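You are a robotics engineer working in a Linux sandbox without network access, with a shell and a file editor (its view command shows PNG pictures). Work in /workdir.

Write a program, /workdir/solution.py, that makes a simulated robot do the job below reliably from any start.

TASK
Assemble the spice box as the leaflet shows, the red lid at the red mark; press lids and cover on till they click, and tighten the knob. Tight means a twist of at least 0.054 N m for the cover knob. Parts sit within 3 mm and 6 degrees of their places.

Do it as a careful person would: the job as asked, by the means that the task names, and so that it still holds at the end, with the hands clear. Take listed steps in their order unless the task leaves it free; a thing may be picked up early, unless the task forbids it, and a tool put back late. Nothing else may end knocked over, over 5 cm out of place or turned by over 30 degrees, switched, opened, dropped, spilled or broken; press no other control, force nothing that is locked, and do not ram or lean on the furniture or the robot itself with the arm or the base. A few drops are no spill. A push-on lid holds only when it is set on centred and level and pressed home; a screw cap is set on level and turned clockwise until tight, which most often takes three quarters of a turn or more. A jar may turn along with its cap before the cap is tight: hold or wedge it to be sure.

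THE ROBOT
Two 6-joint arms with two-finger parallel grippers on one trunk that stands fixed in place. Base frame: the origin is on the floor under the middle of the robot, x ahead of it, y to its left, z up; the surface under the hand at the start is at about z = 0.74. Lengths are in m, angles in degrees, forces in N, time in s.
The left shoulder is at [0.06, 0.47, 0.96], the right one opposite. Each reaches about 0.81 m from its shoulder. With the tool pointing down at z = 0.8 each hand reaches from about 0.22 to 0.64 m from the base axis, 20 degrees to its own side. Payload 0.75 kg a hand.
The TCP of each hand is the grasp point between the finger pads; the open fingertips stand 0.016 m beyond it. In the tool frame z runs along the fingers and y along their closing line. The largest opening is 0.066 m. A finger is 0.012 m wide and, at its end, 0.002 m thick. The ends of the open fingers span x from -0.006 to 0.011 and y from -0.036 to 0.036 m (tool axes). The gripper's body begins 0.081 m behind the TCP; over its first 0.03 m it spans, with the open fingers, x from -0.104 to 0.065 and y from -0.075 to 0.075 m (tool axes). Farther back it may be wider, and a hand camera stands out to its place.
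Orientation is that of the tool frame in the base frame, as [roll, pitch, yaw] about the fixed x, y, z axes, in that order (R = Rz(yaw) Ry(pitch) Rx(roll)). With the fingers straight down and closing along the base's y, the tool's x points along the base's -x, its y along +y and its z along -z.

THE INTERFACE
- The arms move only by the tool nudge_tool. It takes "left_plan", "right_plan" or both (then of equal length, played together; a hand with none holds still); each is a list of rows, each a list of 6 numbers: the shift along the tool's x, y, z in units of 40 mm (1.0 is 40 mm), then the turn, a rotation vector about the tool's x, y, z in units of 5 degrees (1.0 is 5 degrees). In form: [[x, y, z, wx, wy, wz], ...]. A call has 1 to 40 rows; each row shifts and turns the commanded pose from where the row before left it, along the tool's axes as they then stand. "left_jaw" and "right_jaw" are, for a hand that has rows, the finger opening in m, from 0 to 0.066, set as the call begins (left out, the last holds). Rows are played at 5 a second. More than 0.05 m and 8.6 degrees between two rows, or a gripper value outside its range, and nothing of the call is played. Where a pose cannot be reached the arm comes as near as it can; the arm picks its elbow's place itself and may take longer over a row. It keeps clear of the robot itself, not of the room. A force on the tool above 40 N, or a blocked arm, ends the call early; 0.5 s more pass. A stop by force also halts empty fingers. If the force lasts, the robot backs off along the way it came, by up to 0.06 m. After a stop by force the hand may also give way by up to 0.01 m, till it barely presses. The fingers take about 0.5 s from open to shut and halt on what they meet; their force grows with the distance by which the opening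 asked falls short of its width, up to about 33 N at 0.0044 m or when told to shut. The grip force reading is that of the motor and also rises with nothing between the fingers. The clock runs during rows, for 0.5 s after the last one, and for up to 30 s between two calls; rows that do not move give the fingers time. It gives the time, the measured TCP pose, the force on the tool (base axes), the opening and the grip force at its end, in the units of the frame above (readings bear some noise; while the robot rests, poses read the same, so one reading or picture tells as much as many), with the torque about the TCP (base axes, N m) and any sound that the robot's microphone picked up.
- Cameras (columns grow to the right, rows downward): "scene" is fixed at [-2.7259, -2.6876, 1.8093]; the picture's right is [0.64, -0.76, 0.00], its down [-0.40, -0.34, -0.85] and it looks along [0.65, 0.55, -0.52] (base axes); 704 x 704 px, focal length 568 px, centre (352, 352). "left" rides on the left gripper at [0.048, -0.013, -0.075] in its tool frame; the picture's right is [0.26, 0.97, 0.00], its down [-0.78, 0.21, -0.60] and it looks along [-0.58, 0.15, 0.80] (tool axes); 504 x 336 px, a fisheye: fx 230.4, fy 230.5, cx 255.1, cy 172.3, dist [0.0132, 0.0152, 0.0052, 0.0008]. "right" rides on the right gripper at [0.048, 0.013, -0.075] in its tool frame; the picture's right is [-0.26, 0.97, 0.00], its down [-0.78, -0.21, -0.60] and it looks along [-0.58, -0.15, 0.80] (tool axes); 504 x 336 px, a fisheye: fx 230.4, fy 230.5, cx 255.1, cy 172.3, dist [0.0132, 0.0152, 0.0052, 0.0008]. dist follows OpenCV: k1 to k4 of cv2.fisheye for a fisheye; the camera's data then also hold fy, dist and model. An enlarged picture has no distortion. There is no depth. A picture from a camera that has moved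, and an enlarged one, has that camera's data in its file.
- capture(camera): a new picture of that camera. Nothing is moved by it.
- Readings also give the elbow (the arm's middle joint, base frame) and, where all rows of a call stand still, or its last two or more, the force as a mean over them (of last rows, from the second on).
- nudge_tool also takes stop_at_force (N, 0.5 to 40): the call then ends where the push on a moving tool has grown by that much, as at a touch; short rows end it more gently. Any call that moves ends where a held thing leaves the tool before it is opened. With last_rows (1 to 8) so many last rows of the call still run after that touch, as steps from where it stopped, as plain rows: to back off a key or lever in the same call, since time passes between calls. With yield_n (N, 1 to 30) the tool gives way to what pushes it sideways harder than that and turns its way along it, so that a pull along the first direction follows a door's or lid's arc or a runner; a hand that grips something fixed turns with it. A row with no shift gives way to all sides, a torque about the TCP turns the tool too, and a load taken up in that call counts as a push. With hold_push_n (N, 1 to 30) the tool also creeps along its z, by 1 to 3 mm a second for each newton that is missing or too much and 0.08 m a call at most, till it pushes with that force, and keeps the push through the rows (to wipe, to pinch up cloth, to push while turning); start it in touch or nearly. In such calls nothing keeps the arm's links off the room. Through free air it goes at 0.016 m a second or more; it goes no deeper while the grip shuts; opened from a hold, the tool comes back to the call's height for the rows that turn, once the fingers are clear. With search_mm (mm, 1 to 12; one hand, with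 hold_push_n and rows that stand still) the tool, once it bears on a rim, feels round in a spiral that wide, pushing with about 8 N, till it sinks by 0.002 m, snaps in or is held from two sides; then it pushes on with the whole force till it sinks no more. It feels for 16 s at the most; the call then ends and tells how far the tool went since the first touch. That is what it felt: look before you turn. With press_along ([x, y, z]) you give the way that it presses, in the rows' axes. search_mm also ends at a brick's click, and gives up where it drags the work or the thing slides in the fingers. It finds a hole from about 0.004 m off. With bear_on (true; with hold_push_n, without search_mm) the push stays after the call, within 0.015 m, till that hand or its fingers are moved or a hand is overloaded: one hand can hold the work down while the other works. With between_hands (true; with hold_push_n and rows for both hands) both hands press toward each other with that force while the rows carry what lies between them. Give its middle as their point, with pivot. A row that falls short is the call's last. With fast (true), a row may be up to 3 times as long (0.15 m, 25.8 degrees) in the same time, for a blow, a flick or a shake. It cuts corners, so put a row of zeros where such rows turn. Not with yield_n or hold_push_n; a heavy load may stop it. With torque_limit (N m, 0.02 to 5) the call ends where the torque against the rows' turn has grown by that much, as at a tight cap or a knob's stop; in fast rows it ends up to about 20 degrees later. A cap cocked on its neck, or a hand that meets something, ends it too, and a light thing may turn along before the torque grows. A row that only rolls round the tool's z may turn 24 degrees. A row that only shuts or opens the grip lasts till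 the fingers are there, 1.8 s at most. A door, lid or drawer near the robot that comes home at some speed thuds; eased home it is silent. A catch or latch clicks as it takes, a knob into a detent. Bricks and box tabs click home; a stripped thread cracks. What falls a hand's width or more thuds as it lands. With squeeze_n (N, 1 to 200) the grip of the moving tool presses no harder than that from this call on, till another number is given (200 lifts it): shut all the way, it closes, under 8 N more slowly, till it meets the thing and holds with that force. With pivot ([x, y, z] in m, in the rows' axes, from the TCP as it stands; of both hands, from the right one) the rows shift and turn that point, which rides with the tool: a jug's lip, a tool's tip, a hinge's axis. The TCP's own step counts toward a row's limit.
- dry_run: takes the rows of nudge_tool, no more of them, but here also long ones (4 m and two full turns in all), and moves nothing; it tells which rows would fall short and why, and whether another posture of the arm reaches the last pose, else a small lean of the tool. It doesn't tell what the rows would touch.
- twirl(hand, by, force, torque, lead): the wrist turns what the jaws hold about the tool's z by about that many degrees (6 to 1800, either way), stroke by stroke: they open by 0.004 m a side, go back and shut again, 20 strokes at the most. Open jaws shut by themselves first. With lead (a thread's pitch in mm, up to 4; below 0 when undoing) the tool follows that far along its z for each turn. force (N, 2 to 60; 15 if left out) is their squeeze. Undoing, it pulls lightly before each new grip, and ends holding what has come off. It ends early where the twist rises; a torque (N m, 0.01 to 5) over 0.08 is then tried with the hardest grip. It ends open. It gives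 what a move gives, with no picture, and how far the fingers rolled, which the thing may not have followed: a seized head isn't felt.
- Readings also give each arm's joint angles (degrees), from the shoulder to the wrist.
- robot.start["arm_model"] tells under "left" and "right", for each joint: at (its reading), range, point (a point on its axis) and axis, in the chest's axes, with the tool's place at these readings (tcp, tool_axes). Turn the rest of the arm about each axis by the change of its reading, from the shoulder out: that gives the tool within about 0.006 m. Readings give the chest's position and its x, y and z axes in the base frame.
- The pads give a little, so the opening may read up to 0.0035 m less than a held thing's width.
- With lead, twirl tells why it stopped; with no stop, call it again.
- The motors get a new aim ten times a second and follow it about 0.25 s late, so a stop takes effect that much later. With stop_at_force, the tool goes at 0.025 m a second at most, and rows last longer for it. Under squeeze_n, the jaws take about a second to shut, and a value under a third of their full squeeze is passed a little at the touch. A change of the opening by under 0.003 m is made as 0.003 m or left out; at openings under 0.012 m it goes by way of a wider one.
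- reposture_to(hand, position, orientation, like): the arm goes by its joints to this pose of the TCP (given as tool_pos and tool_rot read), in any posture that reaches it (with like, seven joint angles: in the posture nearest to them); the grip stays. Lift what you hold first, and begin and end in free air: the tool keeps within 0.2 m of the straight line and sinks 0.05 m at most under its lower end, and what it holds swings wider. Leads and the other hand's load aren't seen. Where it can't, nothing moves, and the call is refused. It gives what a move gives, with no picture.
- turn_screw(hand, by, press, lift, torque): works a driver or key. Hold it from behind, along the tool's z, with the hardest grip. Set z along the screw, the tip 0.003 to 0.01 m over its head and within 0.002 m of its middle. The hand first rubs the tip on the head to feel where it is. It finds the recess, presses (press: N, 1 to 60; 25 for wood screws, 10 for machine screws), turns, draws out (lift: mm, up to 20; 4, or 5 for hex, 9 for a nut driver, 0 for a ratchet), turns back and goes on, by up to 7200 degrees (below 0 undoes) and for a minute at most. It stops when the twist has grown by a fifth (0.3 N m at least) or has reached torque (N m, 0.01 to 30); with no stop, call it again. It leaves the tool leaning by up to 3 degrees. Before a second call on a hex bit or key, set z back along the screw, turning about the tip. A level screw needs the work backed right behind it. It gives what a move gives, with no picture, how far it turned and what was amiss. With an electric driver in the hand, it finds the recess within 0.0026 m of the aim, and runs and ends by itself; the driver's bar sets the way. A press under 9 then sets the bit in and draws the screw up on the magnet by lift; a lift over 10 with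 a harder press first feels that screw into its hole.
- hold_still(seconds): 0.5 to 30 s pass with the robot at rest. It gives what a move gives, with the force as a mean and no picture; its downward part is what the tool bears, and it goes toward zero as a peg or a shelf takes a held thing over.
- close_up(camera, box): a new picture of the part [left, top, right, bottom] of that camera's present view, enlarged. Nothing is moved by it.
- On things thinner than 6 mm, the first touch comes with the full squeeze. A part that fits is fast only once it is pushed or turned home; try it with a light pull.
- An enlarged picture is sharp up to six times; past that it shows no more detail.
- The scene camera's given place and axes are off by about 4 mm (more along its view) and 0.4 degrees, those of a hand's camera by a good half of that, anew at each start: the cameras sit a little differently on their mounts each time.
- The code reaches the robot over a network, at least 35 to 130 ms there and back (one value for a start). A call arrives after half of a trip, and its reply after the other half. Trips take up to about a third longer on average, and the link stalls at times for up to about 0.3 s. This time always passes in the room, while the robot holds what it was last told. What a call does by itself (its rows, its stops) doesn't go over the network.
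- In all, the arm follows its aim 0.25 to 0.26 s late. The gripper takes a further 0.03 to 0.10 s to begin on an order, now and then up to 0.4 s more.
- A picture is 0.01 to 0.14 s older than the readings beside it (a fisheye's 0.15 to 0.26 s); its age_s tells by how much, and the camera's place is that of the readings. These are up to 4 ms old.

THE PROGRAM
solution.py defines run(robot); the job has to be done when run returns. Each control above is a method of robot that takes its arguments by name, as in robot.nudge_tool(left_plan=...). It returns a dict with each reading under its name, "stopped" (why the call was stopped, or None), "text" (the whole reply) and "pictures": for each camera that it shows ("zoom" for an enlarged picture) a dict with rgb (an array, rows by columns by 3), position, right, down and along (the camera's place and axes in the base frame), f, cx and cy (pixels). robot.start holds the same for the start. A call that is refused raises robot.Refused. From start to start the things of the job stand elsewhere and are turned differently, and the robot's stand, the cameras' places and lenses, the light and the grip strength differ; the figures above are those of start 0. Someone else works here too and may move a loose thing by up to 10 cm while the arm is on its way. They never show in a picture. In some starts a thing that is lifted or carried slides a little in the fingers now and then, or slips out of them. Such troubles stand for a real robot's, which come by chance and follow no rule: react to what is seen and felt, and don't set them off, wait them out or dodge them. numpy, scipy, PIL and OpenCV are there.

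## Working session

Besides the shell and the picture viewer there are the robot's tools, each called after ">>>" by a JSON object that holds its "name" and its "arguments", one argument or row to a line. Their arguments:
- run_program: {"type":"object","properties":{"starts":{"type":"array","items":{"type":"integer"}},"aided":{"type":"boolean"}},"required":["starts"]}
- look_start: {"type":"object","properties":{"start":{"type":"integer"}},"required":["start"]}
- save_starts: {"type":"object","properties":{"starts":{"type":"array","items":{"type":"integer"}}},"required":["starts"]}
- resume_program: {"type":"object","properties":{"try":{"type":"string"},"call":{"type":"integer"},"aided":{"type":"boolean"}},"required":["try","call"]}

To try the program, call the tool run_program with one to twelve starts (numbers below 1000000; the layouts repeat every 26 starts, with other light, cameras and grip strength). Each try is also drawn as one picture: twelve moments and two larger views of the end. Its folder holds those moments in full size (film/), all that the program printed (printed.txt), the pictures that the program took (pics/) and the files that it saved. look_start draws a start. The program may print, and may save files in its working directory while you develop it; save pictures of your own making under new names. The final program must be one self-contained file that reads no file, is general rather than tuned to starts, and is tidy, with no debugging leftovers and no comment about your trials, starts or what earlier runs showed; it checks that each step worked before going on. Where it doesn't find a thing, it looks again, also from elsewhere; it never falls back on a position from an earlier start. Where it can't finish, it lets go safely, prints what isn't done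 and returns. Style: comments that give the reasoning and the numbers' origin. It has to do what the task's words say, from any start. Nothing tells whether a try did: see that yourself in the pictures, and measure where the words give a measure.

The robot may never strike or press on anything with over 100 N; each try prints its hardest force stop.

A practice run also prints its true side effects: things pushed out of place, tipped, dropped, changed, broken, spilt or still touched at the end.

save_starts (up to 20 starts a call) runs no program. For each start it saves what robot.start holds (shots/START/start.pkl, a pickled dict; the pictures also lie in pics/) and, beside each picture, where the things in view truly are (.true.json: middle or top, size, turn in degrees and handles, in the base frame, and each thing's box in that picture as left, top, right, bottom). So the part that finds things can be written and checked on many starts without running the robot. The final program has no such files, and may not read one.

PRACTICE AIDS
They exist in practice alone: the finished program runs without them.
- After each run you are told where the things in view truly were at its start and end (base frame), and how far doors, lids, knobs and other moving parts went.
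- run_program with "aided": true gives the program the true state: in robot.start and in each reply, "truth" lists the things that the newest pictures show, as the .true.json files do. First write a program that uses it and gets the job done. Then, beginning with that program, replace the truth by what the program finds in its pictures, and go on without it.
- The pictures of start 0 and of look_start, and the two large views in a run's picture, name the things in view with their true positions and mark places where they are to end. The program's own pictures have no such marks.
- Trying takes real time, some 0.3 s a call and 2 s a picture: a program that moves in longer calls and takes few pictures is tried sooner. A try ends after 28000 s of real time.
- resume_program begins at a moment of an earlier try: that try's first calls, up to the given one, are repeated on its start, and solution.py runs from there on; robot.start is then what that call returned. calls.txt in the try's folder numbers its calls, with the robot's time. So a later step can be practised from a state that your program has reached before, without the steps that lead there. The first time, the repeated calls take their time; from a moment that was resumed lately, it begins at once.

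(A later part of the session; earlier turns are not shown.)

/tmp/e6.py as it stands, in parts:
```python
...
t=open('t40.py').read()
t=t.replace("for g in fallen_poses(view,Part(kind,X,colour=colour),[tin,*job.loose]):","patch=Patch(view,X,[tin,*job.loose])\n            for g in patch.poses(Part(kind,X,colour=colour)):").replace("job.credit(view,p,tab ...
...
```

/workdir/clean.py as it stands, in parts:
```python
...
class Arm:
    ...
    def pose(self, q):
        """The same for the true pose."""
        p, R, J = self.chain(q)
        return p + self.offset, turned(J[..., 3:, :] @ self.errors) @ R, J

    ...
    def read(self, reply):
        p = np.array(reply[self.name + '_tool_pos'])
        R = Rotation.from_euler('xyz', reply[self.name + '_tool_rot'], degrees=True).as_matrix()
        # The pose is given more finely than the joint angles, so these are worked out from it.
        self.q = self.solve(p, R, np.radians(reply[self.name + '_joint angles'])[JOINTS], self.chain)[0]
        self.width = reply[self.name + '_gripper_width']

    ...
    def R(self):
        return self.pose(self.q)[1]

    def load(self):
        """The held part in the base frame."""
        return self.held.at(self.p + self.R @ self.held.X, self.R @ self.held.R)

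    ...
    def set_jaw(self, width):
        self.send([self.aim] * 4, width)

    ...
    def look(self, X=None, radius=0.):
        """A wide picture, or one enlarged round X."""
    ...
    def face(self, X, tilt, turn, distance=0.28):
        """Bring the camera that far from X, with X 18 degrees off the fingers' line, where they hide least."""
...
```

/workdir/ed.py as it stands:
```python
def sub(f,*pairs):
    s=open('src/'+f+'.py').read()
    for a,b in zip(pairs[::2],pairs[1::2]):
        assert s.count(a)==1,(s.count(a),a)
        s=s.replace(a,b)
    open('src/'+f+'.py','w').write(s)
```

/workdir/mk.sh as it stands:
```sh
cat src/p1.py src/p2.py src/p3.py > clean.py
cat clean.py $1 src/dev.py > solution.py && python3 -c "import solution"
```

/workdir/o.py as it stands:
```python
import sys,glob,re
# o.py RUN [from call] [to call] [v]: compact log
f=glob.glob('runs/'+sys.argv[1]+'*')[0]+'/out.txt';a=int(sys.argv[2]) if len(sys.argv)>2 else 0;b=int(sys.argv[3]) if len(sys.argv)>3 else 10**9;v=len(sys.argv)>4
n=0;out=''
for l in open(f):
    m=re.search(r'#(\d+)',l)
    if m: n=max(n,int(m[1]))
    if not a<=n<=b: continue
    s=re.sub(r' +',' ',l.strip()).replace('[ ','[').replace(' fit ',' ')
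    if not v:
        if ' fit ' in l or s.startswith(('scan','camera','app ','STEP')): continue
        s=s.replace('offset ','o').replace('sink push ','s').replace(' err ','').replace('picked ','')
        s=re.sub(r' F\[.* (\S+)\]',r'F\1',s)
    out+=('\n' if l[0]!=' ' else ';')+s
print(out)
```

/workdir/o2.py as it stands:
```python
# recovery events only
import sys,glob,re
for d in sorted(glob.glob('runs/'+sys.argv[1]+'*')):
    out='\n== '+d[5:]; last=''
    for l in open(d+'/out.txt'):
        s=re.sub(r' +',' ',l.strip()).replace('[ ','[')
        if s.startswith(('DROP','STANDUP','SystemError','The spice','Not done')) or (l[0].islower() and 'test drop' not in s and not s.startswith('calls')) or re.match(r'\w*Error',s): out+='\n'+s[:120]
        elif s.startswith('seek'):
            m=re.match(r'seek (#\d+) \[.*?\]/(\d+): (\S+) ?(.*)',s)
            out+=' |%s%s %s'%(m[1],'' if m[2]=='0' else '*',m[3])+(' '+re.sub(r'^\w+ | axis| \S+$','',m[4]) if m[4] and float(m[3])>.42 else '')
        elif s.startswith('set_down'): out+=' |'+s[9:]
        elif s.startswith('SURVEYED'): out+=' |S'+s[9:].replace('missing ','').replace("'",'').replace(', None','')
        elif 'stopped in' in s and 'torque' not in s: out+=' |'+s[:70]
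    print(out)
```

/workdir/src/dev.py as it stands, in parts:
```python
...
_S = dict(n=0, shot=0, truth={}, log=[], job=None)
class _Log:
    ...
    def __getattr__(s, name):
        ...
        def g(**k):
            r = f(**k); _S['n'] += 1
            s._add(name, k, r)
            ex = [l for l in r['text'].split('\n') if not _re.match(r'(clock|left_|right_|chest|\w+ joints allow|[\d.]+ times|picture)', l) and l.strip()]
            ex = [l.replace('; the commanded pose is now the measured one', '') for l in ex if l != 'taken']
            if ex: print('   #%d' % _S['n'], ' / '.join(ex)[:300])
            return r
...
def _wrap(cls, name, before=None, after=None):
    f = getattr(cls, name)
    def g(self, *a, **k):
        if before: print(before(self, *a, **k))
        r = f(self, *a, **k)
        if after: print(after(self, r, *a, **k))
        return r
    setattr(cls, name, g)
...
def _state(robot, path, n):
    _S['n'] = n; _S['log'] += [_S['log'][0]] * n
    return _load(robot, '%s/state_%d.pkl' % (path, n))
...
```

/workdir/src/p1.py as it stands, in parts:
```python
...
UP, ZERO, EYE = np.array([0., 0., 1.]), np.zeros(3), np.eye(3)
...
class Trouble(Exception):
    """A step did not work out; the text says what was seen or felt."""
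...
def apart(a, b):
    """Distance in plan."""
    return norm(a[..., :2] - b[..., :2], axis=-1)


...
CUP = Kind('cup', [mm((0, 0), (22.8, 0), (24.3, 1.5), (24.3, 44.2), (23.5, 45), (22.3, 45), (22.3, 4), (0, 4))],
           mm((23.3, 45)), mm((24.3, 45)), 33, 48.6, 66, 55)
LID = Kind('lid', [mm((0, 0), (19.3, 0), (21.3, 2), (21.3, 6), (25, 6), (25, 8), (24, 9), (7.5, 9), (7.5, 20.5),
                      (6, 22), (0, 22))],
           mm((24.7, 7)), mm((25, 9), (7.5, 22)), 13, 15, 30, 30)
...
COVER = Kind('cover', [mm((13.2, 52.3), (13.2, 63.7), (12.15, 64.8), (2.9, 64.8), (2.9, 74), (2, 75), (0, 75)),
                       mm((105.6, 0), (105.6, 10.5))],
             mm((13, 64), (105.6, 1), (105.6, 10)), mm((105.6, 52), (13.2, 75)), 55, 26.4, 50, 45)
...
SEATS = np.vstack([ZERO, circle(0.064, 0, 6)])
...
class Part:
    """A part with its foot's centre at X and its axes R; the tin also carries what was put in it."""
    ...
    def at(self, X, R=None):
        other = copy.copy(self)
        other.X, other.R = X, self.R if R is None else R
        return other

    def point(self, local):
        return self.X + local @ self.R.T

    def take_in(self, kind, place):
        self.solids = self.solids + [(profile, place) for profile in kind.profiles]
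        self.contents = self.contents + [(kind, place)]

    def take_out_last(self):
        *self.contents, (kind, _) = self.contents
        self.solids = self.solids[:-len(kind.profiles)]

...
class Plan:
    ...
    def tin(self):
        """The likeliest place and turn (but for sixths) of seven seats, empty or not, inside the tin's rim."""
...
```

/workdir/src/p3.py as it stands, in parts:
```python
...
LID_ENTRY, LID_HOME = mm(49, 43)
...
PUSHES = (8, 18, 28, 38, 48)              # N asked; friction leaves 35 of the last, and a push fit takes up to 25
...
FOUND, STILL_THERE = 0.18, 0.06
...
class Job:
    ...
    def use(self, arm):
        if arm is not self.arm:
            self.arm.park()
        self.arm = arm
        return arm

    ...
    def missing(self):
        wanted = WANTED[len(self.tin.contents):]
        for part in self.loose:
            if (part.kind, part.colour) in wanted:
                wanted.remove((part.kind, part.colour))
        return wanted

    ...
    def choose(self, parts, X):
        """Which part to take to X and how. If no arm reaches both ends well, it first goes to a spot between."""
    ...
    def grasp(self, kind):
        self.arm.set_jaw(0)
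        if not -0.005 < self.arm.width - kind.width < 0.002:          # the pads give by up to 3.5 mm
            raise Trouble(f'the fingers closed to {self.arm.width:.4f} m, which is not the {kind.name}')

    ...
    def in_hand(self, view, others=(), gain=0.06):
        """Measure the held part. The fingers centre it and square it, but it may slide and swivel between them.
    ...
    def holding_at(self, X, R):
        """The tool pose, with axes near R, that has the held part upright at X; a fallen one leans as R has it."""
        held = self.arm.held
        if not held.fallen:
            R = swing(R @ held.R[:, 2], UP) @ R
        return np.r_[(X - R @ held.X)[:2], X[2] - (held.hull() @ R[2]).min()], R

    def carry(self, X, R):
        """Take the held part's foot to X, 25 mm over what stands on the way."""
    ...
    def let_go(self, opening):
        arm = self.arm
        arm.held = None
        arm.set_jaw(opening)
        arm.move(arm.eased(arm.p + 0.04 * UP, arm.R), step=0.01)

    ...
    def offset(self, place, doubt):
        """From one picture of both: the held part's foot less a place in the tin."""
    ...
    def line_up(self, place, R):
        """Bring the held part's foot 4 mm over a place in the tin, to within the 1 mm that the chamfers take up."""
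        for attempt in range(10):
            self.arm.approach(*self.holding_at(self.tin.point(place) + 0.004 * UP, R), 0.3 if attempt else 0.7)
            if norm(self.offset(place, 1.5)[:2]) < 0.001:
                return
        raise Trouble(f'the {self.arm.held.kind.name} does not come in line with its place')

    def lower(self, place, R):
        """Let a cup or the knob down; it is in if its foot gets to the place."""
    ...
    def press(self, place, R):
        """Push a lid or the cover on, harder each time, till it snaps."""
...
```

```bash
cd /workdir && cat > /tmp/c3.py <<'EOF'
from ed import sub
sub('p3','''    def pick(self, part, R, origin=None):
        arm, kind = self.arm, part.kind
''','''    def seize(self, part, R):
        """Close the fingers on the part where it stands."""
        arm, kind = self.arm, part.kind
''','''        self.grasp(kind)
        self.loose.remove(part)
        self.origin = origin or (seen.X, R)
        arm.held = seen.at(arm.R.T @ (seen.X - arm.p), arm.R.T @ seen.R)
        arm.move((arm.p + 0.02 * UP, R), step=0.01)
        self.in_hand(arm.look(arm.p, kind.radius + 0.03), gain=-1)
''','''        self.grasp(kind)
        arm.held = seen.at(arm.R.T @ (seen.X - arm.p), arm.R.T @ seen.R)

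    def pick(self, part, R, origin=None):
        arm = self.arm
        self.seize(part, R)
        self.loose.remove(part)
        self.origin = origin or (arm.load().X, R)
        arm.move((arm.p + 0.02 * UP, R), step=0.01)
        self.in_hand(arm.look(arm.p, part.kind.radius + 0.03), gain=-1)
''','''        for push in (0, 5):
''','''        for push in (0, 6, 12):           # N; the knob often hangs on the stud's chamfer at first
''','''        entry, home = seat + entry * UP, seat + home * UP
        self.carry(self.tin.point(entry) + {CUP: 0.045, COVER: 0.04}.get(kind, 0.028) * UP, R)
        self.offset(entry, 4)
        for _ in range(3):
            self.line_up(entry, R)
            if self.press(home, R) if kind in (LID, COVER) else self.lower(home, R):
                break
        else:
            raise Trouble(f'the {kind.name} does not go home')
        pose, arm.held = self.holding_at(self.tin.point(home), R), None
''','''        entry, home = seat + entry * UP, seat + home * UP
        self.goal = kind, arm.held.colour, home
        for _ in range(3):
            self.carry(self.tin.point(entry) + {CUP: 0.045, COVER: 0.04}.get(kind, 0.028) * UP, R)
            self.offset(entry, 4)
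            self.line_up(entry, R)
            if self.press(home, R) if kind in (LID, COVER) else self.lower(home, R):
                return self.leave(home, R)
            arm.move((arm.p + 0.016 * UP, arm.R), step=0.004)         # straight out, or the tin is dragged along
        raise Trouble(f'the {kind.name} does not go home')

    def leave(self, home, R):
        """Let go of a part that is home."""
        arm, kind = self.arm, self.arm.held.kind
        pose, arm.held, self.goal = self.holding_at(self.tin.point(home), R), None, self.goal
''','''    def check_last(self, doubt=2.5):
''','''    def dropped_in(self):
        """Whether a part that was lost over its place has dropped into it; a lid or the cover is then pressed home."""
        if not self.goal or self.goal[:2] not in self.missing():
            return False
        (kind, _, home), self.goal = self.goal, None
        self.arm.face(self.tin.point(home), 10, 0, 0.2)
        self.tin.take_in(kind, home)
        try:
            self.check_last(4, FOUND)     # an empty seat scores up to 0.11 as a cup
        except Trouble:
            return False
        if kind in (LID, COVER):
            self.tin.take_out_last()
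            part = Part(kind, self.tin.point(home))
            move = self.choose([part], part.X)
            self.use(move.arm)
            self.seize(part, move.take)
            self.press(home, move.take)   # this stays silent if it had snapped in before
            self.leave(home, move.take)
        return True

    def check_last(self, doubt=2.5, least=2 * STILL_THERE):
''','''            if part.score > 2 * STILL_THERE and norm''','''            if part.score > least and norm''',
'''        self.lost = None                  # where the hand was when a step failed
''','''        self.goal = None                  # sort, colour and place of the part last taken to the tin
        self.lost = None                  # where the hand was when a step failed
''','''            if not self.missing():
                return
            self.stand_up''','''            if not self.missing() or self.dropped_in():
                return
            self.stand_up''')
sub('p3','''        pose, arm.held, self.goal = self.holding_at(self.tin.point(home), R), None, self.goal
''','''        pose, arm.held = self.holding_at(self.tin.point(home), R), None
''')
sub('dev','''    job.tight = getattr(job, 'tight', False)
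''','''    job.tight = getattr(job, 'tight', False); job.goal = getattr(job, 'goal', None)
''','''_wrap(Job, 'find_fallen', before=_ff)
''','''_wrap(Job, 'find_fallen', before=_ff)
_wrap(Job, 'dropped_in', after=lambda s, r: 'DROPPEDIN #%d %s' % (_S['n'], r))
''')
EOF
PYTHONPATH=. python3 /tmp/c3.py && sh mk.sh && ls runs/042_start64/state_* | tr '\n' ' ' | sed 's/runs.042_start64.//g'; python3 o.py 042_start81 | grep -B1 -A4 "left the fingers" | cut -c1-600
```

```text
state_0.pkl state_1063.pkl state_108.pkl state_1200.pkl state_126.pkl state_1288.pkl state_1422.pkl state_153.pkl state_173.pkl state_197.pkl state_219.pkl state_241.pkl state_264.pkl state_285.pkl state_296.pkl state_384.pkl state_531.pkl state_619.pkl state_750.pkl state_838.pkl state_88.pkl state_975.pkl PLAN #136 cup [582 284] left c3.1 30/-20;s0[-0.3 -0.9 -0.1]F1.2;w46.4 held [22.9 0.2 45.5];#146 stopped in row 4 (left hand): the held thing left the tool
outer cup 2: the cup left the fingers
SURVEY #151
SURVEYED #200 missing []
PLAN #200 cup [580 213] left c3.9 40/20
outer cup 2: the cup is not to be seen where it was
```

```bash
cd /workdir && cat > /tmp/c4.py <<'EOF'
from ed import sub
sub('p3','''        (kind, _, home), self.goal = self.goal, None
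''','''        kind, _, home = self.goal
''','''            self.check_last(4, FOUND)     # an empty seat scores up to 0.11 as a cup
''','''            self.check_last(4, 0.33 if kind is LID else FOUND)        # a lid scores 0.4 or more, an open cup up to 0.28
''','''            self.leave(home, move.take)
        return True
''','''            self.leave(home, move.take)
        self.goal = None
        return True
''','''        self.let_go(kind.release)
        self.check_last()
''','''        self.let_go(kind.release)
        self.check_last()
        self.goal = None
''','''# sort, colour and place of the part last taken to the tin''','''# sort, colour and place of the part that is being fitted''')
EOF
PYTHONPATH=. python3 /tmp/c4.py && cat > e.py <<'EOF'

def run(robot):
    job = _state(robot, '042_start64', 384)
    job.goal = (LID, 'green', SEATS[3] + LID_HOME * UP)
    job.dropped_in()
    job.run()
EOF
sh mk.sh e.py
```

```text
(no output)
```

>>> {"name": "resume_program", "arguments": {
  "try": "042_start64",
  "call": 384,
  "aided": true
}}

```text
start 64: the program ran to its end; ended at 1097 s after 220 calls; force stops 1, the hardest at 43 N; side effects: none; picture: runs/043_start64/film.png
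truly, at the start (base frame, m): spice tin middle [0.449, -0.048, 0.756], turned -88.0 degrees; spice cup middle [0.295, 0.1, 0.762], turned 103.0 degrees; spice cup middle [0.304, 0.206, 0.762], turned -68.0 degrees; spice cup middle [0.707, 0.266, 0.762], turned 20.0 degrees; spice cup middle [0.4, 0.125, 0.762], turned 83.0 degrees; spice cup middle [0.497, 0.227, 0.762], turned -148.0 degrees; spice cup middle [0.588, 0.319, 0.762], turned 22.0 degrees; spice cup middle [0.399, 0.254, 0.762], turned -162.0 degrees; red cup lid middle [0.627, -0.113, 0.751], turned -96.0 degrees; green cup lid middle [0.601, -0.272, 0.751], turned 96.0 degrees; black cup lid middle [0.601, -0.036, 0.751], turned -92.0 degrees; white cup lid middle [0.504, 0.121, 0.751], turned 141.0 degrees; orange cup lid middle [0.602, -0.182, 0.751], turned -90.0 degrees; clear cover middle [0.402, -0.289, 0.777], turned -86.0 degrees; drum handle middle [0.445, 0.47, 0.778], turned -90.0 degrees; long rubber pad middle [0.385, 0.47, 0.757], turned -90.0 degrees
truly, at the end (base frame, m): spice tin middle [0.446, -0.051, 0.756], turned -89.0 degrees; spice cup middle [0.445, -0.051, 0.766], turned 83.0 degrees; spice cup middle [0.382, -0.052, 0.766], turned -48.0 degrees; spice cup middle [0.413, 0.004, 0.766], turned -15.0 degrees; spice cup middle [0.478, -0.105, 0.766], turned 91.0 degrees; spice cup middle [0.51, -0.049, 0.766], turned -119.0 degrees; spice cup middle [0.415, -0.107, 0.766], turned -3.0 degrees; spice cup middle [0.477, 0.005, 0.766], turned 172.0 degrees; red cup lid middle [0.382, -0.052, 0.794], turned -94.0 degrees; yellow cup lid middle [0.415, -0.107, 0.794], turned 135.0 degrees; green cup lid middle [0.478, -0.105, 0.794], turned 117.0 degrees; black cup lid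 middle [0.51, -0.049, 0.794], turned -69.0 degrees; white cup lid middle [0.477, 0.005, 0.794], turned 130.0 degrees; blue cup lid middle [0.413, 0.004, 0.794], turned -106.0 degrees; orange cup lid middle [0.445, -0.051, 0.794], turned -73.0 degrees; clear cover middle [0.446, -0.051, 0.798], turned -68.0 degrees
The spice box is assembled.
calls 604 cpu 24
```

```bash
cd /workdir && python3 o.py 043_start64 | cut -c1-900
```

```text
;h44.6;s0[-1.5 1.6 -1.7]F1.6;s8[1.1 -2.2 -0.5]F9.9;s18[0.8 -2.6 -0.9]F15.2;#396 heard: snap;s28[1.1 -2.6 -2.4]F21.9;s0[1.1 -2.5 -0.9]F3.5;h44.1
DROPPEDIN #400 True
PLAN #400 orange [602 -181] right c0.5 20/0;s0[-1.2 -0.8 -1.4]F0.6;w13.3 held [7.7 -0.0 28.9];o[-0.7 1.3 28.0];o[-0.5 -0.2 5.5];s8[-0.7 -0.3 0.6]F8.9;#414 heard: snap;s18[-0.4 -0.7 -0.8]F16.4;s0[-0.4 -0.6 0.5]F4.4;h43.3
PLAN #418 blue [599 51] left c1.2 30/0;s0[-0.1 -0.6 3.4]F1.6;w13.5 held [15.5 -0.0 30.9];o[2.5 -5.1 35.4];o[2.0 -3.6 7.7];o[-1.2 -2.8 3.8];o[-1.2 -0.3 2.2];o[0.6 -1.0 5.9];o[0.1 -0.8 5.4];s8[-0.8 -0.6 1.0]F10.0;#443 heard: snap;s18[-0.8 -0.4 -0.1]F14.8;s0[0.1 -1.4 1.0]F2.8;h44.0
PLAN #447 yellow [588 129] left c1.4 35/-10;s0[-0.2 -0.4 1.0]F2.5;w13.5 held [15.2 0.0 28.5];o[-4.1 -2.9 30.3];o[-1.5 -0.7 5.0];o[-0.8 0.6 2.9];s8[-0.3 -0.2 0.9]F9.1;s18[-0.2 -1.1 0.1]F17.8;#466 heard: snap;s28[-0.8 -0.7 -0.7]F22.2;s0[0.8 -1.7 0.9]F5.8;h44.1
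PLAN #470 red [626 -114] right c1.1 30/0;s0[-2.8 -0.2 -3.2]F2.2;w13.5 held [9.4 -0.1 26.9];o[-6.2 6.1 32.4];o[-0.3 -0.4 4.7];s8[-0.9 -1.0 2.9]F15.5;s18[-0.4 -0.8 2.6]F20.2;s28[-0.1 -1.2 2.0]F27.6;s38[0.1 -1.2 1.6]F34.1;#488 stops so far: 1, the hardest at 43 N / stopped in row 6 (right hand): the force on the tool passed its limit at 43 N (the readings are from after the stop);s48[0.6 -1.5 2.7]F3.6;#489 stops so far: 1, the hardest at 43 N;#490 stops so far: 1, the hardest at 43 N;o[-2.6 -1.2 29.0];#492 stops so far: 1, the hardest at 43 N;o[-2.5 -0.4 0.7];#494 stops so far: 1, the hardest at 43 N;o[-1.4 -0.1 1.8];#496 stops so far: 1, the hardest at 43 N;o[-0.2 0.9 3.9];#498 stops so far: 1, the hardest at 43 N;s8[-0.4 0.6 0.0]F10.0;#499 stops so far: 1, the hardest at 43 N;s18[-0.5 0.5 -0.4]F16.7;#500 heard: snap / stops so far: 1, the hardest at 43 N;s28[-0.3 -0.1 -1.4]F19.4;#501 stop
PLAN #504 cover [400 -287] right c0.0 10/0;#505 stops so far: 1, the hardest at 43 N;#507 stops so far: 1, the hardest at 43 N;#509 stops so far: 1, the hardest at 43 N;s0[-0.2 0.8 -0.6]F1.8;#510 stops so far: 1, the hardest at 43 N;#511 stops so far: 1, the hardest at 43 N;w25.0 held [13.6 0.1 70.9];#513 stops so far: 1, the hardest at 43 N;o[-2.2 -0.6 36.9];#515 stops so far: 1, the hardest at 43 N;o[-2.0 -0.9 0.8];#517 stops so far: 1, the hardest at 43 N;o[-0.9 -0.8 3.7];#519 stops so far: 1, the hardest at 43 N;o[0.2 1.5 3.9];#521 stops so far: 1, the hardest at 43 N;o[-2.0 0.1 3.0];#523 stops so far: 1, the hardest at 43 N;o[1.1 0.4 5.0];#525 stops so far: 1, the hardest at 43 N;o[-0.7 1.2 5.9];#527 stops so far: 1, the hardest at 43 N;o[0.3 0.6 3.2];#529 stops so far: 1, the hardest at 43 N;s8[-0.1 -0.1 0.2]F5.9;#530 heard: snap / stops so far: 1, the hardest at 43 N;s18[0.6 0.4 -
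PLAN #534 knob [553 -356] right c0.0 10/0;#535 stops so far: 1, the hardest at 43 N;#537 stops so far: 1, the hardest at 43 N;#539 stops so far: 1, the hardest at 43 N;s0[-1.9 -0.0 -0.7]F1.2;#540 stops so far: 1, the hardest at 43 N;#541 stops so far: 1, the hardest at 43 N;w28.2 held [4.6 -0.1 30.6];#543 stops so far: 1, the hardest at 43 N;o[-0.3 6.3 27.5];#545 stops so far: 1, the hardest at 43 N;o[1.5 0.6 4.7];#547 stops so far: 1, the hardest at 43 N;o[-0.6 0.8 3.9];#549 stops so far: 1, the hardest at 43 N;o[-0.9 -0.4 5.1];#551 stops so far: 1, the hardest at 43 N;s0[0.0 0.4 1.2]F5.8;o[0.1 0.7 1.2];#553 stops so far: 1, the hardest at 43 N;s0[0.2 0.6 1.2]F7.1;#554 stops so far: 1, the hardest at 43 N;#555 stops so far: 1, the hardest at 43 N;h91.7;#557 stops so far: 1, the hardest at 43 N;h91.4;#559 stops so far: 1, the hardest at 43 N;h91.7;#561 stops so far: 1, the hardest at 43 
The spice box is assembled.
calls 604 cpu 24
```

```bash
cd /workdir && sed -i "s/l != 'taken'\]/l != 'taken' and not l.startswith('stops so far')]/" src/dev.py && cat > t49.py <<'EOF'
import glob,re,collections,numpy as np
D=collections.defaultdict(list); snapat=collections.Counter()
for d in sorted(glob.glob('runs/03[2-9]*')+glob.glob('runs/04*')):
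    try: t=open(d+'/out.txt').read()
    except: continue
    seq=[];snap=False;kind=''
    for l in t.split('\n'):
        if l.startswith('PLAN'): kind='cover' if 'cover' in l else 'lid'
        if 'heard: snap' in l: snap=True
        m=re.match(r'\s+sink push (\d+) err \[\s*(\S+)\s+(\S+)\s+(\S+)\]',l)
        if m:
            p=int(m[1])
            if p==8: seq=[]
            if p in (8,18,28,38,48):
                seq.append((p,float(m[4])))
                if snap or p==48:
                    if snap:
                        snapat[(kind,p)]+=1
                        for q,z in seq[:-1]: D[(kind,q)].append(z)
                    else: print('nosnap',d,kind,seq)
                    snap=False
for k in sorted(D): print(k,len(D[k]),np.percentile(D[k],[5,50,95]).round(1),sorted(D[k])[-4:])
print(sorted(snapat.items()))
EOF
python3 t49.py
```

```text
nosnap runs/034_start7 lid [(8, 0.5), (18, -0.4), (28, -0.7), (38, -2.3), (48, -2.4)]
nosnap runs/035_start26 lid [(8, 0.9), (18, -0.2), (28, -0.4), (38, -3.6), (48, -3.8)]
nosnap runs/041_start31 cover [(8, 0.8), (18, -0.2), (28, -0.3), (38, -0.5), (48, -0.7)]
nosnap runs/042_start62 lid [(8, 1.1), (18, 0.2), (28, 0.1), (38, -0.8), (48, -1.4)]
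nosnap runs/043_start64 lid [(8, 2.9), (18, 2.6), (28, 2.0), (38, 1.6), (48, 2.7)]
('', 8) 1 [-0.5 -0.5 -0.5] [-0.5]
('', 18) 1 [-0.9 -0.9 -0.9] [-0.9]
('cover', 8) 18 [-1.1 -0.6  0.6] [-0.2, 0.0, 0.2, 2.9]
('cover', 18) 12 [-1.9 -1.2 -0.4] [-1.0, -0.8, -0.5, -0.3]
('cover', 28) 2 [-0.9 -0.8 -0.6] [-0.9, -0.6]
('lid', 8) 119 [-0.6  0.2  0.9] [1.0, 1.0, 1.0, 1.4]
('lid', 18) 74 [-3.  -0.1  0.5] [0.6, 0.6, 0.8, 0.9]
('lid', 28) 8 [-3.4 -0.9  0.6] [-0.8, -0.6, 0.4, 0.7]
[(('', 28), 1), (('cover', 18), 6), (('cover', 28), 10), (('cover', 38), 2), (('lid', 18), 45), (('lid', 28), 66), (('lid', 38), 8)]
```

```bash
cd /workdir && for r in 034_start7 035_start26 042_start62; do python3 o.py $r | grep "s48" | cut -c1-1100; done
```

```text
PLAN #614 red [559 -76] right c0.5 20/0;s0[-1.3 0.5 -1.1]F1.2;w13.7 held [9.1 -0.1 28.2];o[3.6 5.0 32.4];o[-1.9 -1.0 3.2];o[0.3 0.0 3.8];s8[-0.5 0.6 0.5]F8.4;s18[-0.4 1.0 -0.4]F15.7;s28[-0.4 0.7 -0.7]F19.6;s38[-0.4 0.7 -2.3]F27.5;s48[-0.5 0.7 -2.4]F33.6;o[1.2 1.2 10.0];o[2.6 0.6 -0.9];o[0.3 -0.9 5.4];s8[-0.7 -0.1 -0.5]F8.6;#642 heard: snap;s18[-0.8 0.3 -1.8]F15.1;s0[-0.7 0.5 -0.7]F3.3
PLAN #374 red [594 -90] right c0.7 25/0;s0[-3.7 0.1 -3.5]F2.1;w13.5 held [7.1 -0.1 27.7];o[-0.9 2.8 26.7];o[-0.8 2.3 2.4];o[-0.4 -0.3 4.6];s8[-0.6 -0.4 0.9]F8.8;s18[-0.0 0.6 -0.2]F14.9;s28[-0.0 0.5 -0.4]F19.0;s38[-0.4 -0.9 -3.6]F24.0;s48[-0.4 -1.1 -3.8]F29.8;o[3.0 2.7 8.8];o[-1.0 -0.4 3.1];o[0.1 -0.0 3.9];s8[-0.6 -0.1 0.8]F9.7;s18[-0.3 1.0 0.0]F15.1;#403 heard: snap;s28[-0.1 0.4 -2.1]F20.8;s0[-0.2 0.4 -1.0]F3.2
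PLAN #318 blue [619 36] left c2.0 35/0;s0[3.2 -2.7 6.8]F2.1;w13.4 held [22.1 -0.0 30.3];o[3.3 -4.1 33.5];o[-0.1 1.0 3.0];s8[-1.0 -0.2 1.1]F9.6;s18[-0.4 -0.5 0.2]F15.6;s28[-0.6 -0.4 0.1]F19.9;s38[-0.5 -0.0 -0.8]F27.0;s48[-1.0 0.1 -1.4]F29.1;o[1.2 -0.4 7.8];o[0.8 1.1 3.4];o[-0.0 -0.3 4.3];s8[-0.6 -0.3 0.8]F9.8;#344 heard: snap;s18[-0.9 -0.0 -0.3]F15.7;s0[-0.7 -0.5 0.9]F6.2;h43.4
```

```bash
cd /workdir && cat > t50.py <<'EOF'
import sys,pickle,glob,numpy as np
L=pickle.load(open(glob.glob('runs/'+sys.argv[1]+'*')[0]+'/log.pkl','rb'))
for n in range(int(sys.argv[3]),int(sys.argv[4])):
    name,k,r=L[n]
    if name!='nudge_tool': continue
    a='left' if 'left_plan' in k else 'right'
    o=[o for o in r.get('truth',[]) if o['name'].startswith(sys.argv[2])]
    cups=[c for c in r.get('truth',[]) if c['name']=='spice cup']
    c=min(cups,key=lambda c:np.hypot(*(np.array(c['centre'])-o[0]['centre'])[:2])) if o else None
    print(n,r[a+'_tool_pos'],r[a+'_force'],r[a+'_gripper_width'],o and (o[0]['centre'],o[0]['tilt'],o[0]['foot_top_z']),c and (c['centre'],c['tilt']),[l for l in r['text'].split('\n') if l.startswith(('heard','stopped'))])
EOF
python3 t50.py 042_start62 blue 329 348; python3 t50.py 035_start26 red 387 397
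```

```text
330 [0.407, 0.0129, 0.8299] [0.7, -0.9, 1.8] 0.0134 ([0.409, 0.015, 0.803], 1, [0.791, 0.814]) ([0.409, 0.014, 0.766], 0) []
332 [0.4062, 0.0117, 0.823] [0.7, 0.0, 9.6] 0.0134 ([0.408, 0.014, 0.796], 3, [0.784, 0.809]) ([0.408, 0.014, 0.767], 1) []
333 [0.4068, 0.0114, 0.8221] [-1.3, 1.5, 15.6] 0.0134 ([0.408, 0.014, 0.796], 4, [0.782, 0.809]) ([0.408, 0.014, 0.766], 0) []
334 [0.4066, 0.0115, 0.822] [0.6, 0.7, 19.9] 0.0134 ([0.408, 0.014, 0.796], 4, [0.782, 0.809]) ([0.408, 0.014, 0.766], 0) []
335 [0.4067, 0.0119, 0.8211] [1.9, -2.6, 27.0] 0.0134 ([0.408, 0.015, 0.795], 4, [0.782, 0.808]) ([0.408, 0.014, 0.766], 1) []
336 [0.4062, 0.012, 0.8205] [3.7, -3.7, 29.1] 0.0134 ([0.408, 0.015, 0.795], 3, [0.782, 0.808]) ([0.408, 0.015, 0.766], 1) []
337 [0.4074, 0.0136, 0.8316] [1.2, 0.0, 1.7] 0.0134 ([0.41, 0.015, 0.807], 5, [0.792, 0.821]) ([0.409, 0.014, 0.766], 0) []
339 [0.4079, 0.0107, 0.8274] [0.9, -0.5, 1.7] 0.0134 ([0.41, 0.015, 0.802], 0, [0.791, 0.813]) ([0.409, 0.014, 0.766], 0) []
341 [0.4072, 0.0091, 0.8284] [2.3, -0.5, 1.7] 0.0134 ([0.409, 0.014, 0.803], 0, [0.792, 0.814]) ([0.409, 0.014, 0.766], 0) []
343 [0.4066, 0.0092, 0.8199] [-0.9, 2.5, 9.8] 0.0134 ([0.408, 0.014, 0.795], 0, [0.784, 0.806]) ([0.408, 0.014, 0.766], 0) []
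344 [0.4063, 0.0095, 0.8188] [-0.7, 1.3, 15.7] 0.0134 ([0.408, 0.014, 0.794], 0, [0.783, 0.805]) ([0.408, 0.014, 0.766], 0) ['heard: snap']
345 [0.4065, 0.009, 0.819] [-0.9, 1.1, 6.2] 0.0134 ([0.408, 0.013, 0.794], 0, [0.783, 0.805]) ([0.408, 0.013, 0.766], 0) []
346 [0.4073, 0.0083, 0.8195] [1.8, -1.5, 0.5] 0.0305 ([0.409, 0.013, 0.794], 0, [0.783, 0.805]) ([0.409, 0.013, 0.766], 0) []
347 [0.4051, 0.008, 0.8557] [-0.9, 0.0, -3.3] 0.0305 ([0.409, 0.013, 0.794], 0, [0.783, 0.805]) ([0.409, 0.013, 0.766], 0) []
388 [0.3378, 0.0092, 0.8248] [0.9, 1.2, 1.7] 0.0135 ([0.341, 0.013, 0.805], 0, [0.794, 0.816]) ([0.342, 0.014, 0.766], 0) []
390 [0.3375, 0.0092, 0.8161] [-0.3, 0.1, 8.8] 0.0135 ([0.34, 0.013, 0.796], 1, [0.785, 0.808]) ([0.341, 0.013, 0.767], 1) []
391 [0.3381, 0.0102, 0.815] [0.4, 0.4, 14.9] 0.0135 ([0.341, 0.013, 0.795], 3, [0.783, 0.808]) ([0.341, 0.014, 0.766], 0) []
392 [0.3381, 0.0101, 0.8148] [1.5, 2.1, 19.0] 0.0135 ([0.341, 0.013, 0.795], 3, [0.783, 0.808]) ([0.341, 0.013, 0.766], 0) []
393 [0.3377, 0.0087, 0.8116] [3.5, 5.5, 24.0] 0.0135 ([0.341, 0.013, 0.795], 3, [0.783, 0.808]) ([0.341, 0.013, 0.766], 1) []
394 [0.3377, 0.0085, 0.8114] [4.2, 5.5, 29.8] 0.0135 ([0.341, 0.013, 0.795], 3, [0.783, 0.808]) ([0.341, 0.013, 0.766], 1) []
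395 [0.3392, 0.0093, 0.8247] [0.9, 0.1, 0.5] 0.0135 ([0.343, 0.014, 0.809], 7, [0.795, 0.823]) ([0.341, 0.014, 0.766], 0) []
```

```bash
cd /workdir && cat > /tmp/c5.py <<'EOF'
from ed import sub
sub('p3','''    def seize(self, part, R):
        """Close the fingers on the part where it stands."""
        arm, kind = self.arm, part.kind
''','''    def pick(self, part, R, origin=None):
        arm, kind = self.arm, part.kind
''','''        self.grasp(kind)
        arm.held = seen.at(arm.R.T @ (seen.X - arm.p), arm.R.T @ seen.R)

    def pick(self, part, R, origin=None):
        arm = self.arm
        self.seize(part, R)
        self.loose.remove(part)
        self.origin = origin or (arm.load().X, R)
        arm.move((arm.p + 0.02 * UP, R), step=0.01)
        self.in_hand(arm.look(arm.p, part.kind.radius + 0.03), gain=-1)
''','''        self.grasp(kind)
        self.loose.remove(part)
        self.origin = origin or (seen.X, R)
        arm.held = seen.at(arm.R.T @ (seen.X - arm.p), arm.R.T @ seen.R)
        arm.move((arm.p + 0.02 * UP, R), step=0.01)
        self.in_hand(arm.look(arm.p, kind.radius + 0.03), gain=-1)
''','''                return self.leave(home, R)
            arm.move((arm.p + 0.016 * UP, arm.R), step=0.004)         # straight out, or the tin is dragged along
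        raise Trouble(f'the {kind.name} does not go home')

    def leave(self, home, R):
        """Let go of a part that is home."""
        arm, kind = self.arm, self.arm.held.kind
''','''                break
            arm.move((arm.p + 0.016 * UP, arm.R), step=0.004)         # straight out, or the tin is dragged along
        else:
            raise Trouble(f'the {kind.name} does not go home')
''','''        """Whether a part that was lost over its place has dropped into it; a lid or the cover is then pressed home."""
''','''        """Whether a part that was lost over its place has dropped into it."""
''','''        kind, _, home = self.goal
''','''        kind, colour, home = self.goal
''','''        if kind in (LID, COVER):
            self.tin.take_out_last()
            part = Part(kind, self.tin.point(home))
            move = self.choose([part], part.X)
            self.use(move.arm)
            self.seize(part, move.take)
            self.press(home, move.take)   # this stays silent if it had snapped in before
            self.leave(home, move.take)
''','''        if kind in (LID, COVER):          # it has not snapped in, so it is taken up from there and fitted again
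            self.tin.take_out_last()
            self.loose.append(Part(kind, self.tin.point(home), colour=colour))
''','''        """Push a lid or the cover on, harder each time, till it snaps."""
''','''        """Push a lid or the cover on, harder each time, till it snaps; but not while it rides on the rim."""
''','''            if reply['stopped'] or 'snap' in reply['text']:
                break
''','''            riding = push > PUSHES[0] and self.arm.p[2] > pose[0][2] + 0.0018     # one that is in is within 1 mm
            if 'snap' in reply['text'] or reply['stopped'] or riding:
                break
''')
EOF
PYTHONPATH=. python3 /tmp/c5.py && cat > e.py <<'EOF'

# ---- experiment: let parts go just over their seats ----
_line_up = Job.line_up
_rng = [None]
def _lu(self, place, R):
    arm = self.arm; key = len(self.tin.contents)
    if key in _rng[1]:
        _rng[1].remove(key); g = _rng[0]
        d = np.r_[g.normal(0, 0.002, 2), g.uniform(0.004, 0.025)]
        arm.move(self.holding_at(self.tin.point(place) + d, R))
        kind, arm.held = arm.held.kind, None
        arm.set_jaw(kind.release); arm.look()
        T = [o for o in _S['truth'] if o['name'].endswith(kind.name)]
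        if T:
            o = min(T, key=lambda o: apart(np.array(o['centre']), self.tin.point(place)))
            print('DROP #%d %s from %s -> %s tilt %d z %s' % (_S['n'], o['name'], d * 1000, ((np.array(o['centre']) - self.tin.point(place)) * 1000).round().astype(int), o['tilt'], o['foot_top_z']))
        else: print('DROP #%d %s unseen' % (_S['n'], kind.name))
        raise Trouble('test drop')
    return _line_up(self, place, R)
Job.line_up = _lu
_rounds = Job.rounds
def _r1(self):
    for k, _ in enumerate(_rounds(self)):
        if k == 18 and self.ground: return
        yield
Job.rounds = _r1
_search = Job.search
def _se(self, X, turn, g=()):
    _S['searches'] = _S.get('searches', 0) + 1
    if _S['searches'] > 30: raise SystemError('gave up searching')
    return _search(self, X, turn, g)
Job.search = _se
_su = Job.stand_up
def _su2(self, part):
    _S['searches'] = 0
    return _su(self, part)
Job.stand_up = _su2
def run(robot):
    g = np.random.default_rng(int(robot.start['left_joint angles'][0] * 1000) % 99991 + 1)
    _rng[:] = [g, {int(g.integers(0, 4)), int(g.integers(4, 7)), int(g.integers(7, 10)), int(g.integers(10, 14)), 14, 15}]
    Job(robot).run()
EOF
sed -i "s/s.startswith(('DROP',/s.startswith(('DROP','DROPPEDIN',/" o2.py; sh mk.sh e.py
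```

```text
(no output)
```

>>> {"name": "run_program", "arguments": {
  "starts": [52,53,54,58],
  "aided": true
}}

```text
start 52: the program ran to its end; ended at 1912 s after 1117 calls; force stops 0; side effects: none; picture: runs/044_start52/film.png
truly, at the start (base frame, m): spice tin middle [0.406, 0.015, 0.756], turned -91.0 degrees; spice cup middle [0.331, 0.172, 0.762], turned 104.0 degrees; spice cup middle [0.476, 0.222, 0.762], turned 6.0 degrees; spice cup middle [0.561, 0.364, 0.762], turned -8.0 degrees; spice cup middle [0.244, 0.273, 0.762], turned -89.0 degrees; spice cup middle [0.244, 0.171, 0.762], turned 20.0 degrees; spice cup middle [0.326, 0.284, 0.762], turned 157.0 degrees; spice cup middle [0.454, 0.296, 0.762], turned 158.0 degrees; red cup lid middle [0.594, -0.09, 0.751], turned -41.0 degrees; yellow cup lid middle [0.558, 0.164, 0.751], turned -93.0 degrees; green cup lid middle [0.624, -0.288, 0.751], turned -92.0 degrees; black cup lid middle [0.557, -0.007, 0.751], turned -91.0 degrees; white cup lid middle [0.575, 0.283, 0.751], turned -89.0 degrees; blue cup lid middle [0.596, 0.088, 0.751], turned -79.0 degrees; orange cup lid middle [0.575, -0.182, 0.751], turned -147.0 degrees; clear cover middle [0.386, -0.227, 0.777], turned -86.0 degrees
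truly, at the end (base frame, m): spice tin middle [0.399, 0.007, 0.756], turned -91.0 degrees; spice cup middle [0.463, 0.006, 0.766], turned 8.0 degrees; spice cup middle [0.433, 0.062, 0.766], turned -63.0 degrees; spice cup middle [0.336, 0.008, 0.766], turned -121.0 degrees; spice cup middle [0.369, 0.064, 0.766], turned -33.0 degrees; spice cup middle [0.431, -0.048, 0.766], turned 89.0 degrees; green cup lid middle [0.431, -0.048, 0.794], turned -61.0 degrees; black cup lid middle [0.463, 0.006, 0.794], turned -99.0 degrees; white cup lid middle [0.433, 0.062, 0.794], turned -117.0 degrees; blue cup lid middle [0.369, 0.064, 0.794], turned -96.0 degrees; clear cover middle [0.399, 0.007, 0.798], turned -45.0 degrees; drum handle middle [0.395, 0.52, 0.778], turned -90.0 degrees; long rubber pad middle [0.335, 0.52, 0.757], turned -90.0 degrees; short rubber pad middle [0.455, 0.52, 0.757], turned -90.0 degrees; ribbed board middle [0.425, 0.52, 0.748], turned -90.0 degrees; hasp staple middle [0.515, 0.52, 0.772], turned -90.0 degrees
outer cup 1: the cup does not come in line with its place
outer cup 2: test drop
outer cup 6: test drop
the black lid: test drop
the red lid: test drop
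the cover: test drop
the knob: test drop
Traceback (most recent call last):
calls 1117 cpu 360

start 53: the program ran to its end; ended at 992 s after 596 calls; force stops 0; side effects: none; picture: runs/044_start53/film.png
truly, at the start (base frame, m): spice tin middle [0.391, 0.001, 0.756], turned -88.0 degrees; spice cup middle [0.353, 0.209, 0.762], turned 95.0 degrees; spice cup middle [0.371, 0.295, 0.762], turned -122.0 degrees; spice cup middle [0.509, 0.354, 0.762], turned -157.0 degrees; spice cup middle [0.276, 0.264, 0.762], turned -107.0 degrees; spice cup middle [0.423, 0.383, 0.762], turned -57.0 degrees; spice cup middle [0.613, 0.34, 0.762], turned 67.0 degrees; spice cup middle [0.478, 0.162, 0.762], turned 47.0 degrees; red cup lid middle [0.55, -0.071, 0.751], turned 81.0 degrees; yellow cup lid middle [0.573, 0.185, 0.751], turned -83.0 degrees; green cup lid middle [0.597, -0.32, 0.751], turned 26.0 degrees; black cup lid middle [0.557, 0.012, 0.751], turned -12.0 degrees; white cup lid middle [0.504, 0.26, 0.751], turned -9.0 degrees; blue cup lid middle [0.574, 0.097, 0.751], turned -71.0 degrees; orange cup lid middle [0.575, -0.148, 0.751], turned -95.0 degrees; clear cover middle [0.405, -0.245, 0.777], turned -91.0 degrees
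truly, at the end (base frame, m): spice tin middle [0.391, -0.001, 0.756], turned -87.0 degrees; spice cup middle [0.427, -0.055, 0.766], turned 122.0 degrees; spice cup middle [0.42, 0.055, 0.766], turned -164.0 degrees; spice cup middle [0.455, 0.001, 0.766], turned -171.0 degrees; spice cup middle [0.327, -0.005, 0.766], turned -115.0 degrees; spice cup middle [0.363, -0.059, 0.766], turned -125.0 degrees; spice cup middle [0.356, 0.052, 0.766], turned 25.0 degrees; spice cup middle [0.392, -0.001, 0.766], turned 32.0 degrees; red cup lid middle [0.55, -0.071, 0.751], turned 81.0 degrees; yellow cup lid middle [0.573, 0.185, 0.751], turned -83.0 degrees; green cup lid middle [0.597, -0.32, 0.751], turned 26.0 degrees; black cup lid middle [0.457, 0.002, 0.797], turned -12.0 degrees; white cup lid middle [0.42, 0.055, 0.794], turned -34.0 degrees; blue cup lid middle [0.574, 0.097, 0.751], turned -71.0 degrees; orange cup lid middle [0.575, -0.148, 0.751], turned -95.0 degrees; clear cover middle [0.405, -0.245, 0.777], turned -91.0 degrees
the centre cup: test drop
outer cup 4: test drop
the black lid: test drop
Traceback (most recent call last):
calls 596 cpu 257

start 54: the program ran to its end; ended at 1382 s after 784 calls; force stops 0; side effects: none; picture: runs/044_start54/film.png
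truly, at the start (base frame, m): spice tin middle [0.445, -0.04, 0.756], turned -90.0 degrees; spice cup middle [0.432, 0.329, 0.762], turned 156.0 degrees; spice cup middle [0.35, 0.128, 0.762], turned 11.0 degrees; spice cup middle [0.66, 0.326, 0.762], turned -51.0 degrees; spice cup middle [0.447, 0.141, 0.762], turned -9.0 degrees; spice cup middle [0.525, 0.148, 0.762], turned -95.0 degrees; spice cup middle [0.345, 0.333, 0.762], turned -66.0 degrees; spice cup middle [0.467, 0.247, 0.762], turned -129.0 degrees; red cup lid middle [0.625, -0.123, 0.751], turned -88.0 degrees; yellow cup lid middle [0.644, 0.112, 0.751], turned -12.0 degrees; black cup lid middle [0.641, -0.044, 0.751], turned 46.0 degrees; white cup lid middle [0.553, 0.245, 0.751], turned -80.0 degrees; blue cup lid middle [0.639, 0.04, 0.751], turned -89.0 degrees; orange cup lid middle [0.553, -0.189, 0.751], turned -81.0 degrees; clear cover middle [0.398, -0.32, 0.777], turned -89.0 degrees; cover knob middle [0.621, -0.248, 0.753], turned -40.0 degrees
truly, at the end (base frame, m): spice tin middle [0.447, -0.043, 0.756], turned -89.0 degrees; spice cup middle [0.384, -0.044, 0.766], turned 130.0 degrees; spice cup middle [0.479, -0.097, 0.766], turned 8.0 degrees; spice cup middle [0.478, 0.012, 0.766], turned -105.0 degrees; spice cup middle [0.447, -0.042, 0.766], turned -22.0 degrees; spice cup middle [0.51, -0.041, 0.766], turned -81.0 degrees; spice cup middle [0.415, 0.012, 0.766], turned -93.0 degrees; spice cup middle [0.416, -0.099, 0.766], turned -129.0 degrees; red cup lid middle [0.625, -0.123, 0.751], turned -88.0 degrees; yellow cup lid middle [0.417, -0.095, 0.797], turned -27.0 degrees; green cup lid middle [0.479, -0.097, 0.794], turned -161.0 degrees; black cup lid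 middle [0.51, -0.041, 0.794], turned 28.0 degrees; white cup lid middle [0.478, 0.012, 0.794], turned -103.0 degrees; blue cup lid middle [0.415, 0.012, 0.794], turned -137.0 degrees; orange cup lid middle [0.447, -0.042, 0.794], turned -62.0 degrees; clear cover middle [0.398, -0.32, 0.777], turned -89.0 degrees
outer cup 2: test drop
outer cup 5: test drop
the black lid: the lid is not to be seen where it was
the black lid: test drop
the yellow lid: test drop
Traceback (most recent call last):
calls 784 cpu 295

start 58: the program ran to its end; ended at 1909 s after 1122 calls; force stops 0; side effects: none; picture: runs/044_start58/film.png
truly, at the start (base frame, m): spice tin middle [0.395, -0.09, 0.756], turned -90.0 degrees; spice cup middle [0.337, 0.215, 0.762], turned -89.0 degrees; spice cup middle [0.424, 0.071, 0.762], turned 9.0 degrees; spice cup middle [0.331, 0.096, 0.762], turned -59.0 degrees; spice cup middle [0.453, 0.159, 0.762], turned -28.0 degrees; spice cup middle [0.69, 0.211, 0.762], turned 42.0 degrees; spice cup middle [0.362, 0.285, 0.762], turned -98.0 degrees; spice cup middle [0.557, 0.226, 0.762], turned 79.0 degrees; red cup lid middle [0.562, -0.168, 0.751], turned 54.0 degrees; yellow cup lid middle [0.502, 0.068, 0.751], turned -21.0 degrees; green cup lid middle [0.642, -0.382, 0.751], turned 27.0 degrees; black cup lid middle [0.563, -0.085, 0.751], turned -110.0 degrees; white cup lid middle [0.583, 0.094, 0.751], turned -146.0 degrees; blue cup lid middle [0.555, -0.01, 0.751], turned -90.0 degrees; orange cup lid middle [0.548, -0.255, 0.751], turned 9.0 degrees; clear cover middle [0.38, -0.335, 0.777], turned -90.0 degrees
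truly, at the end (base frame, m): spice tin middle [0.392, -0.093, 0.756], turned -90.0 degrees; spice cup middle [0.425, -0.037, 0.766], turned -136.0 degrees; spice cup middle [0.423, -0.148, 0.766], turned 13.0 degrees; spice cup middle [0.392, -0.093, 0.766], turned -75.0 degrees; spice cup middle [0.359, -0.148, 0.766], turned -104.0 degrees; spice cup middle [0.36, -0.037, 0.766], turned 5.0 degrees; spice cup middle [0.328, -0.092, 0.766], turned -124.0 degrees; spice cup middle [0.456, -0.093, 0.766], turned 2.0 degrees; red cup lid middle [0.328, -0.092, 0.794], turned 80.0 degrees; yellow cup lid middle [0.359, -0.148, 0.794], turned -53.0 degrees; green cup lid middle [0.423, -0.148, 0.794], turned 57.0 degrees; black cup lid middle [0.456, -0.093, 0.794], turned -106.0 degrees; white cup lid middle [0.425, -0.037, 0.794], turned -160.0 degrees; blue cup lid middle [0.36, -0.037, 0.794], turned -98.0 degrees; orange cup lid middle [0.392, -0.093, 0.794], turned 33.0 degrees; clear cover middle [0.392, -0.093, 0.798], turned -77.0 degrees
outer cup 3: test drop
outer cup 6: test drop
the white lid: test drop
the red lid: test drop
the cover: test drop
the knob: test drop
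the knob: there is no way to take up the fallen knob
the knob: there is no way to take up the fallen knob
the knob: there is no way to take up the fallen knob
the knob: there is no way to take up the fallen knob
the knob: there is no way to take up the fallen knob
Not done: the knob, tightening the knob.
calls 1122 cpu 350
```

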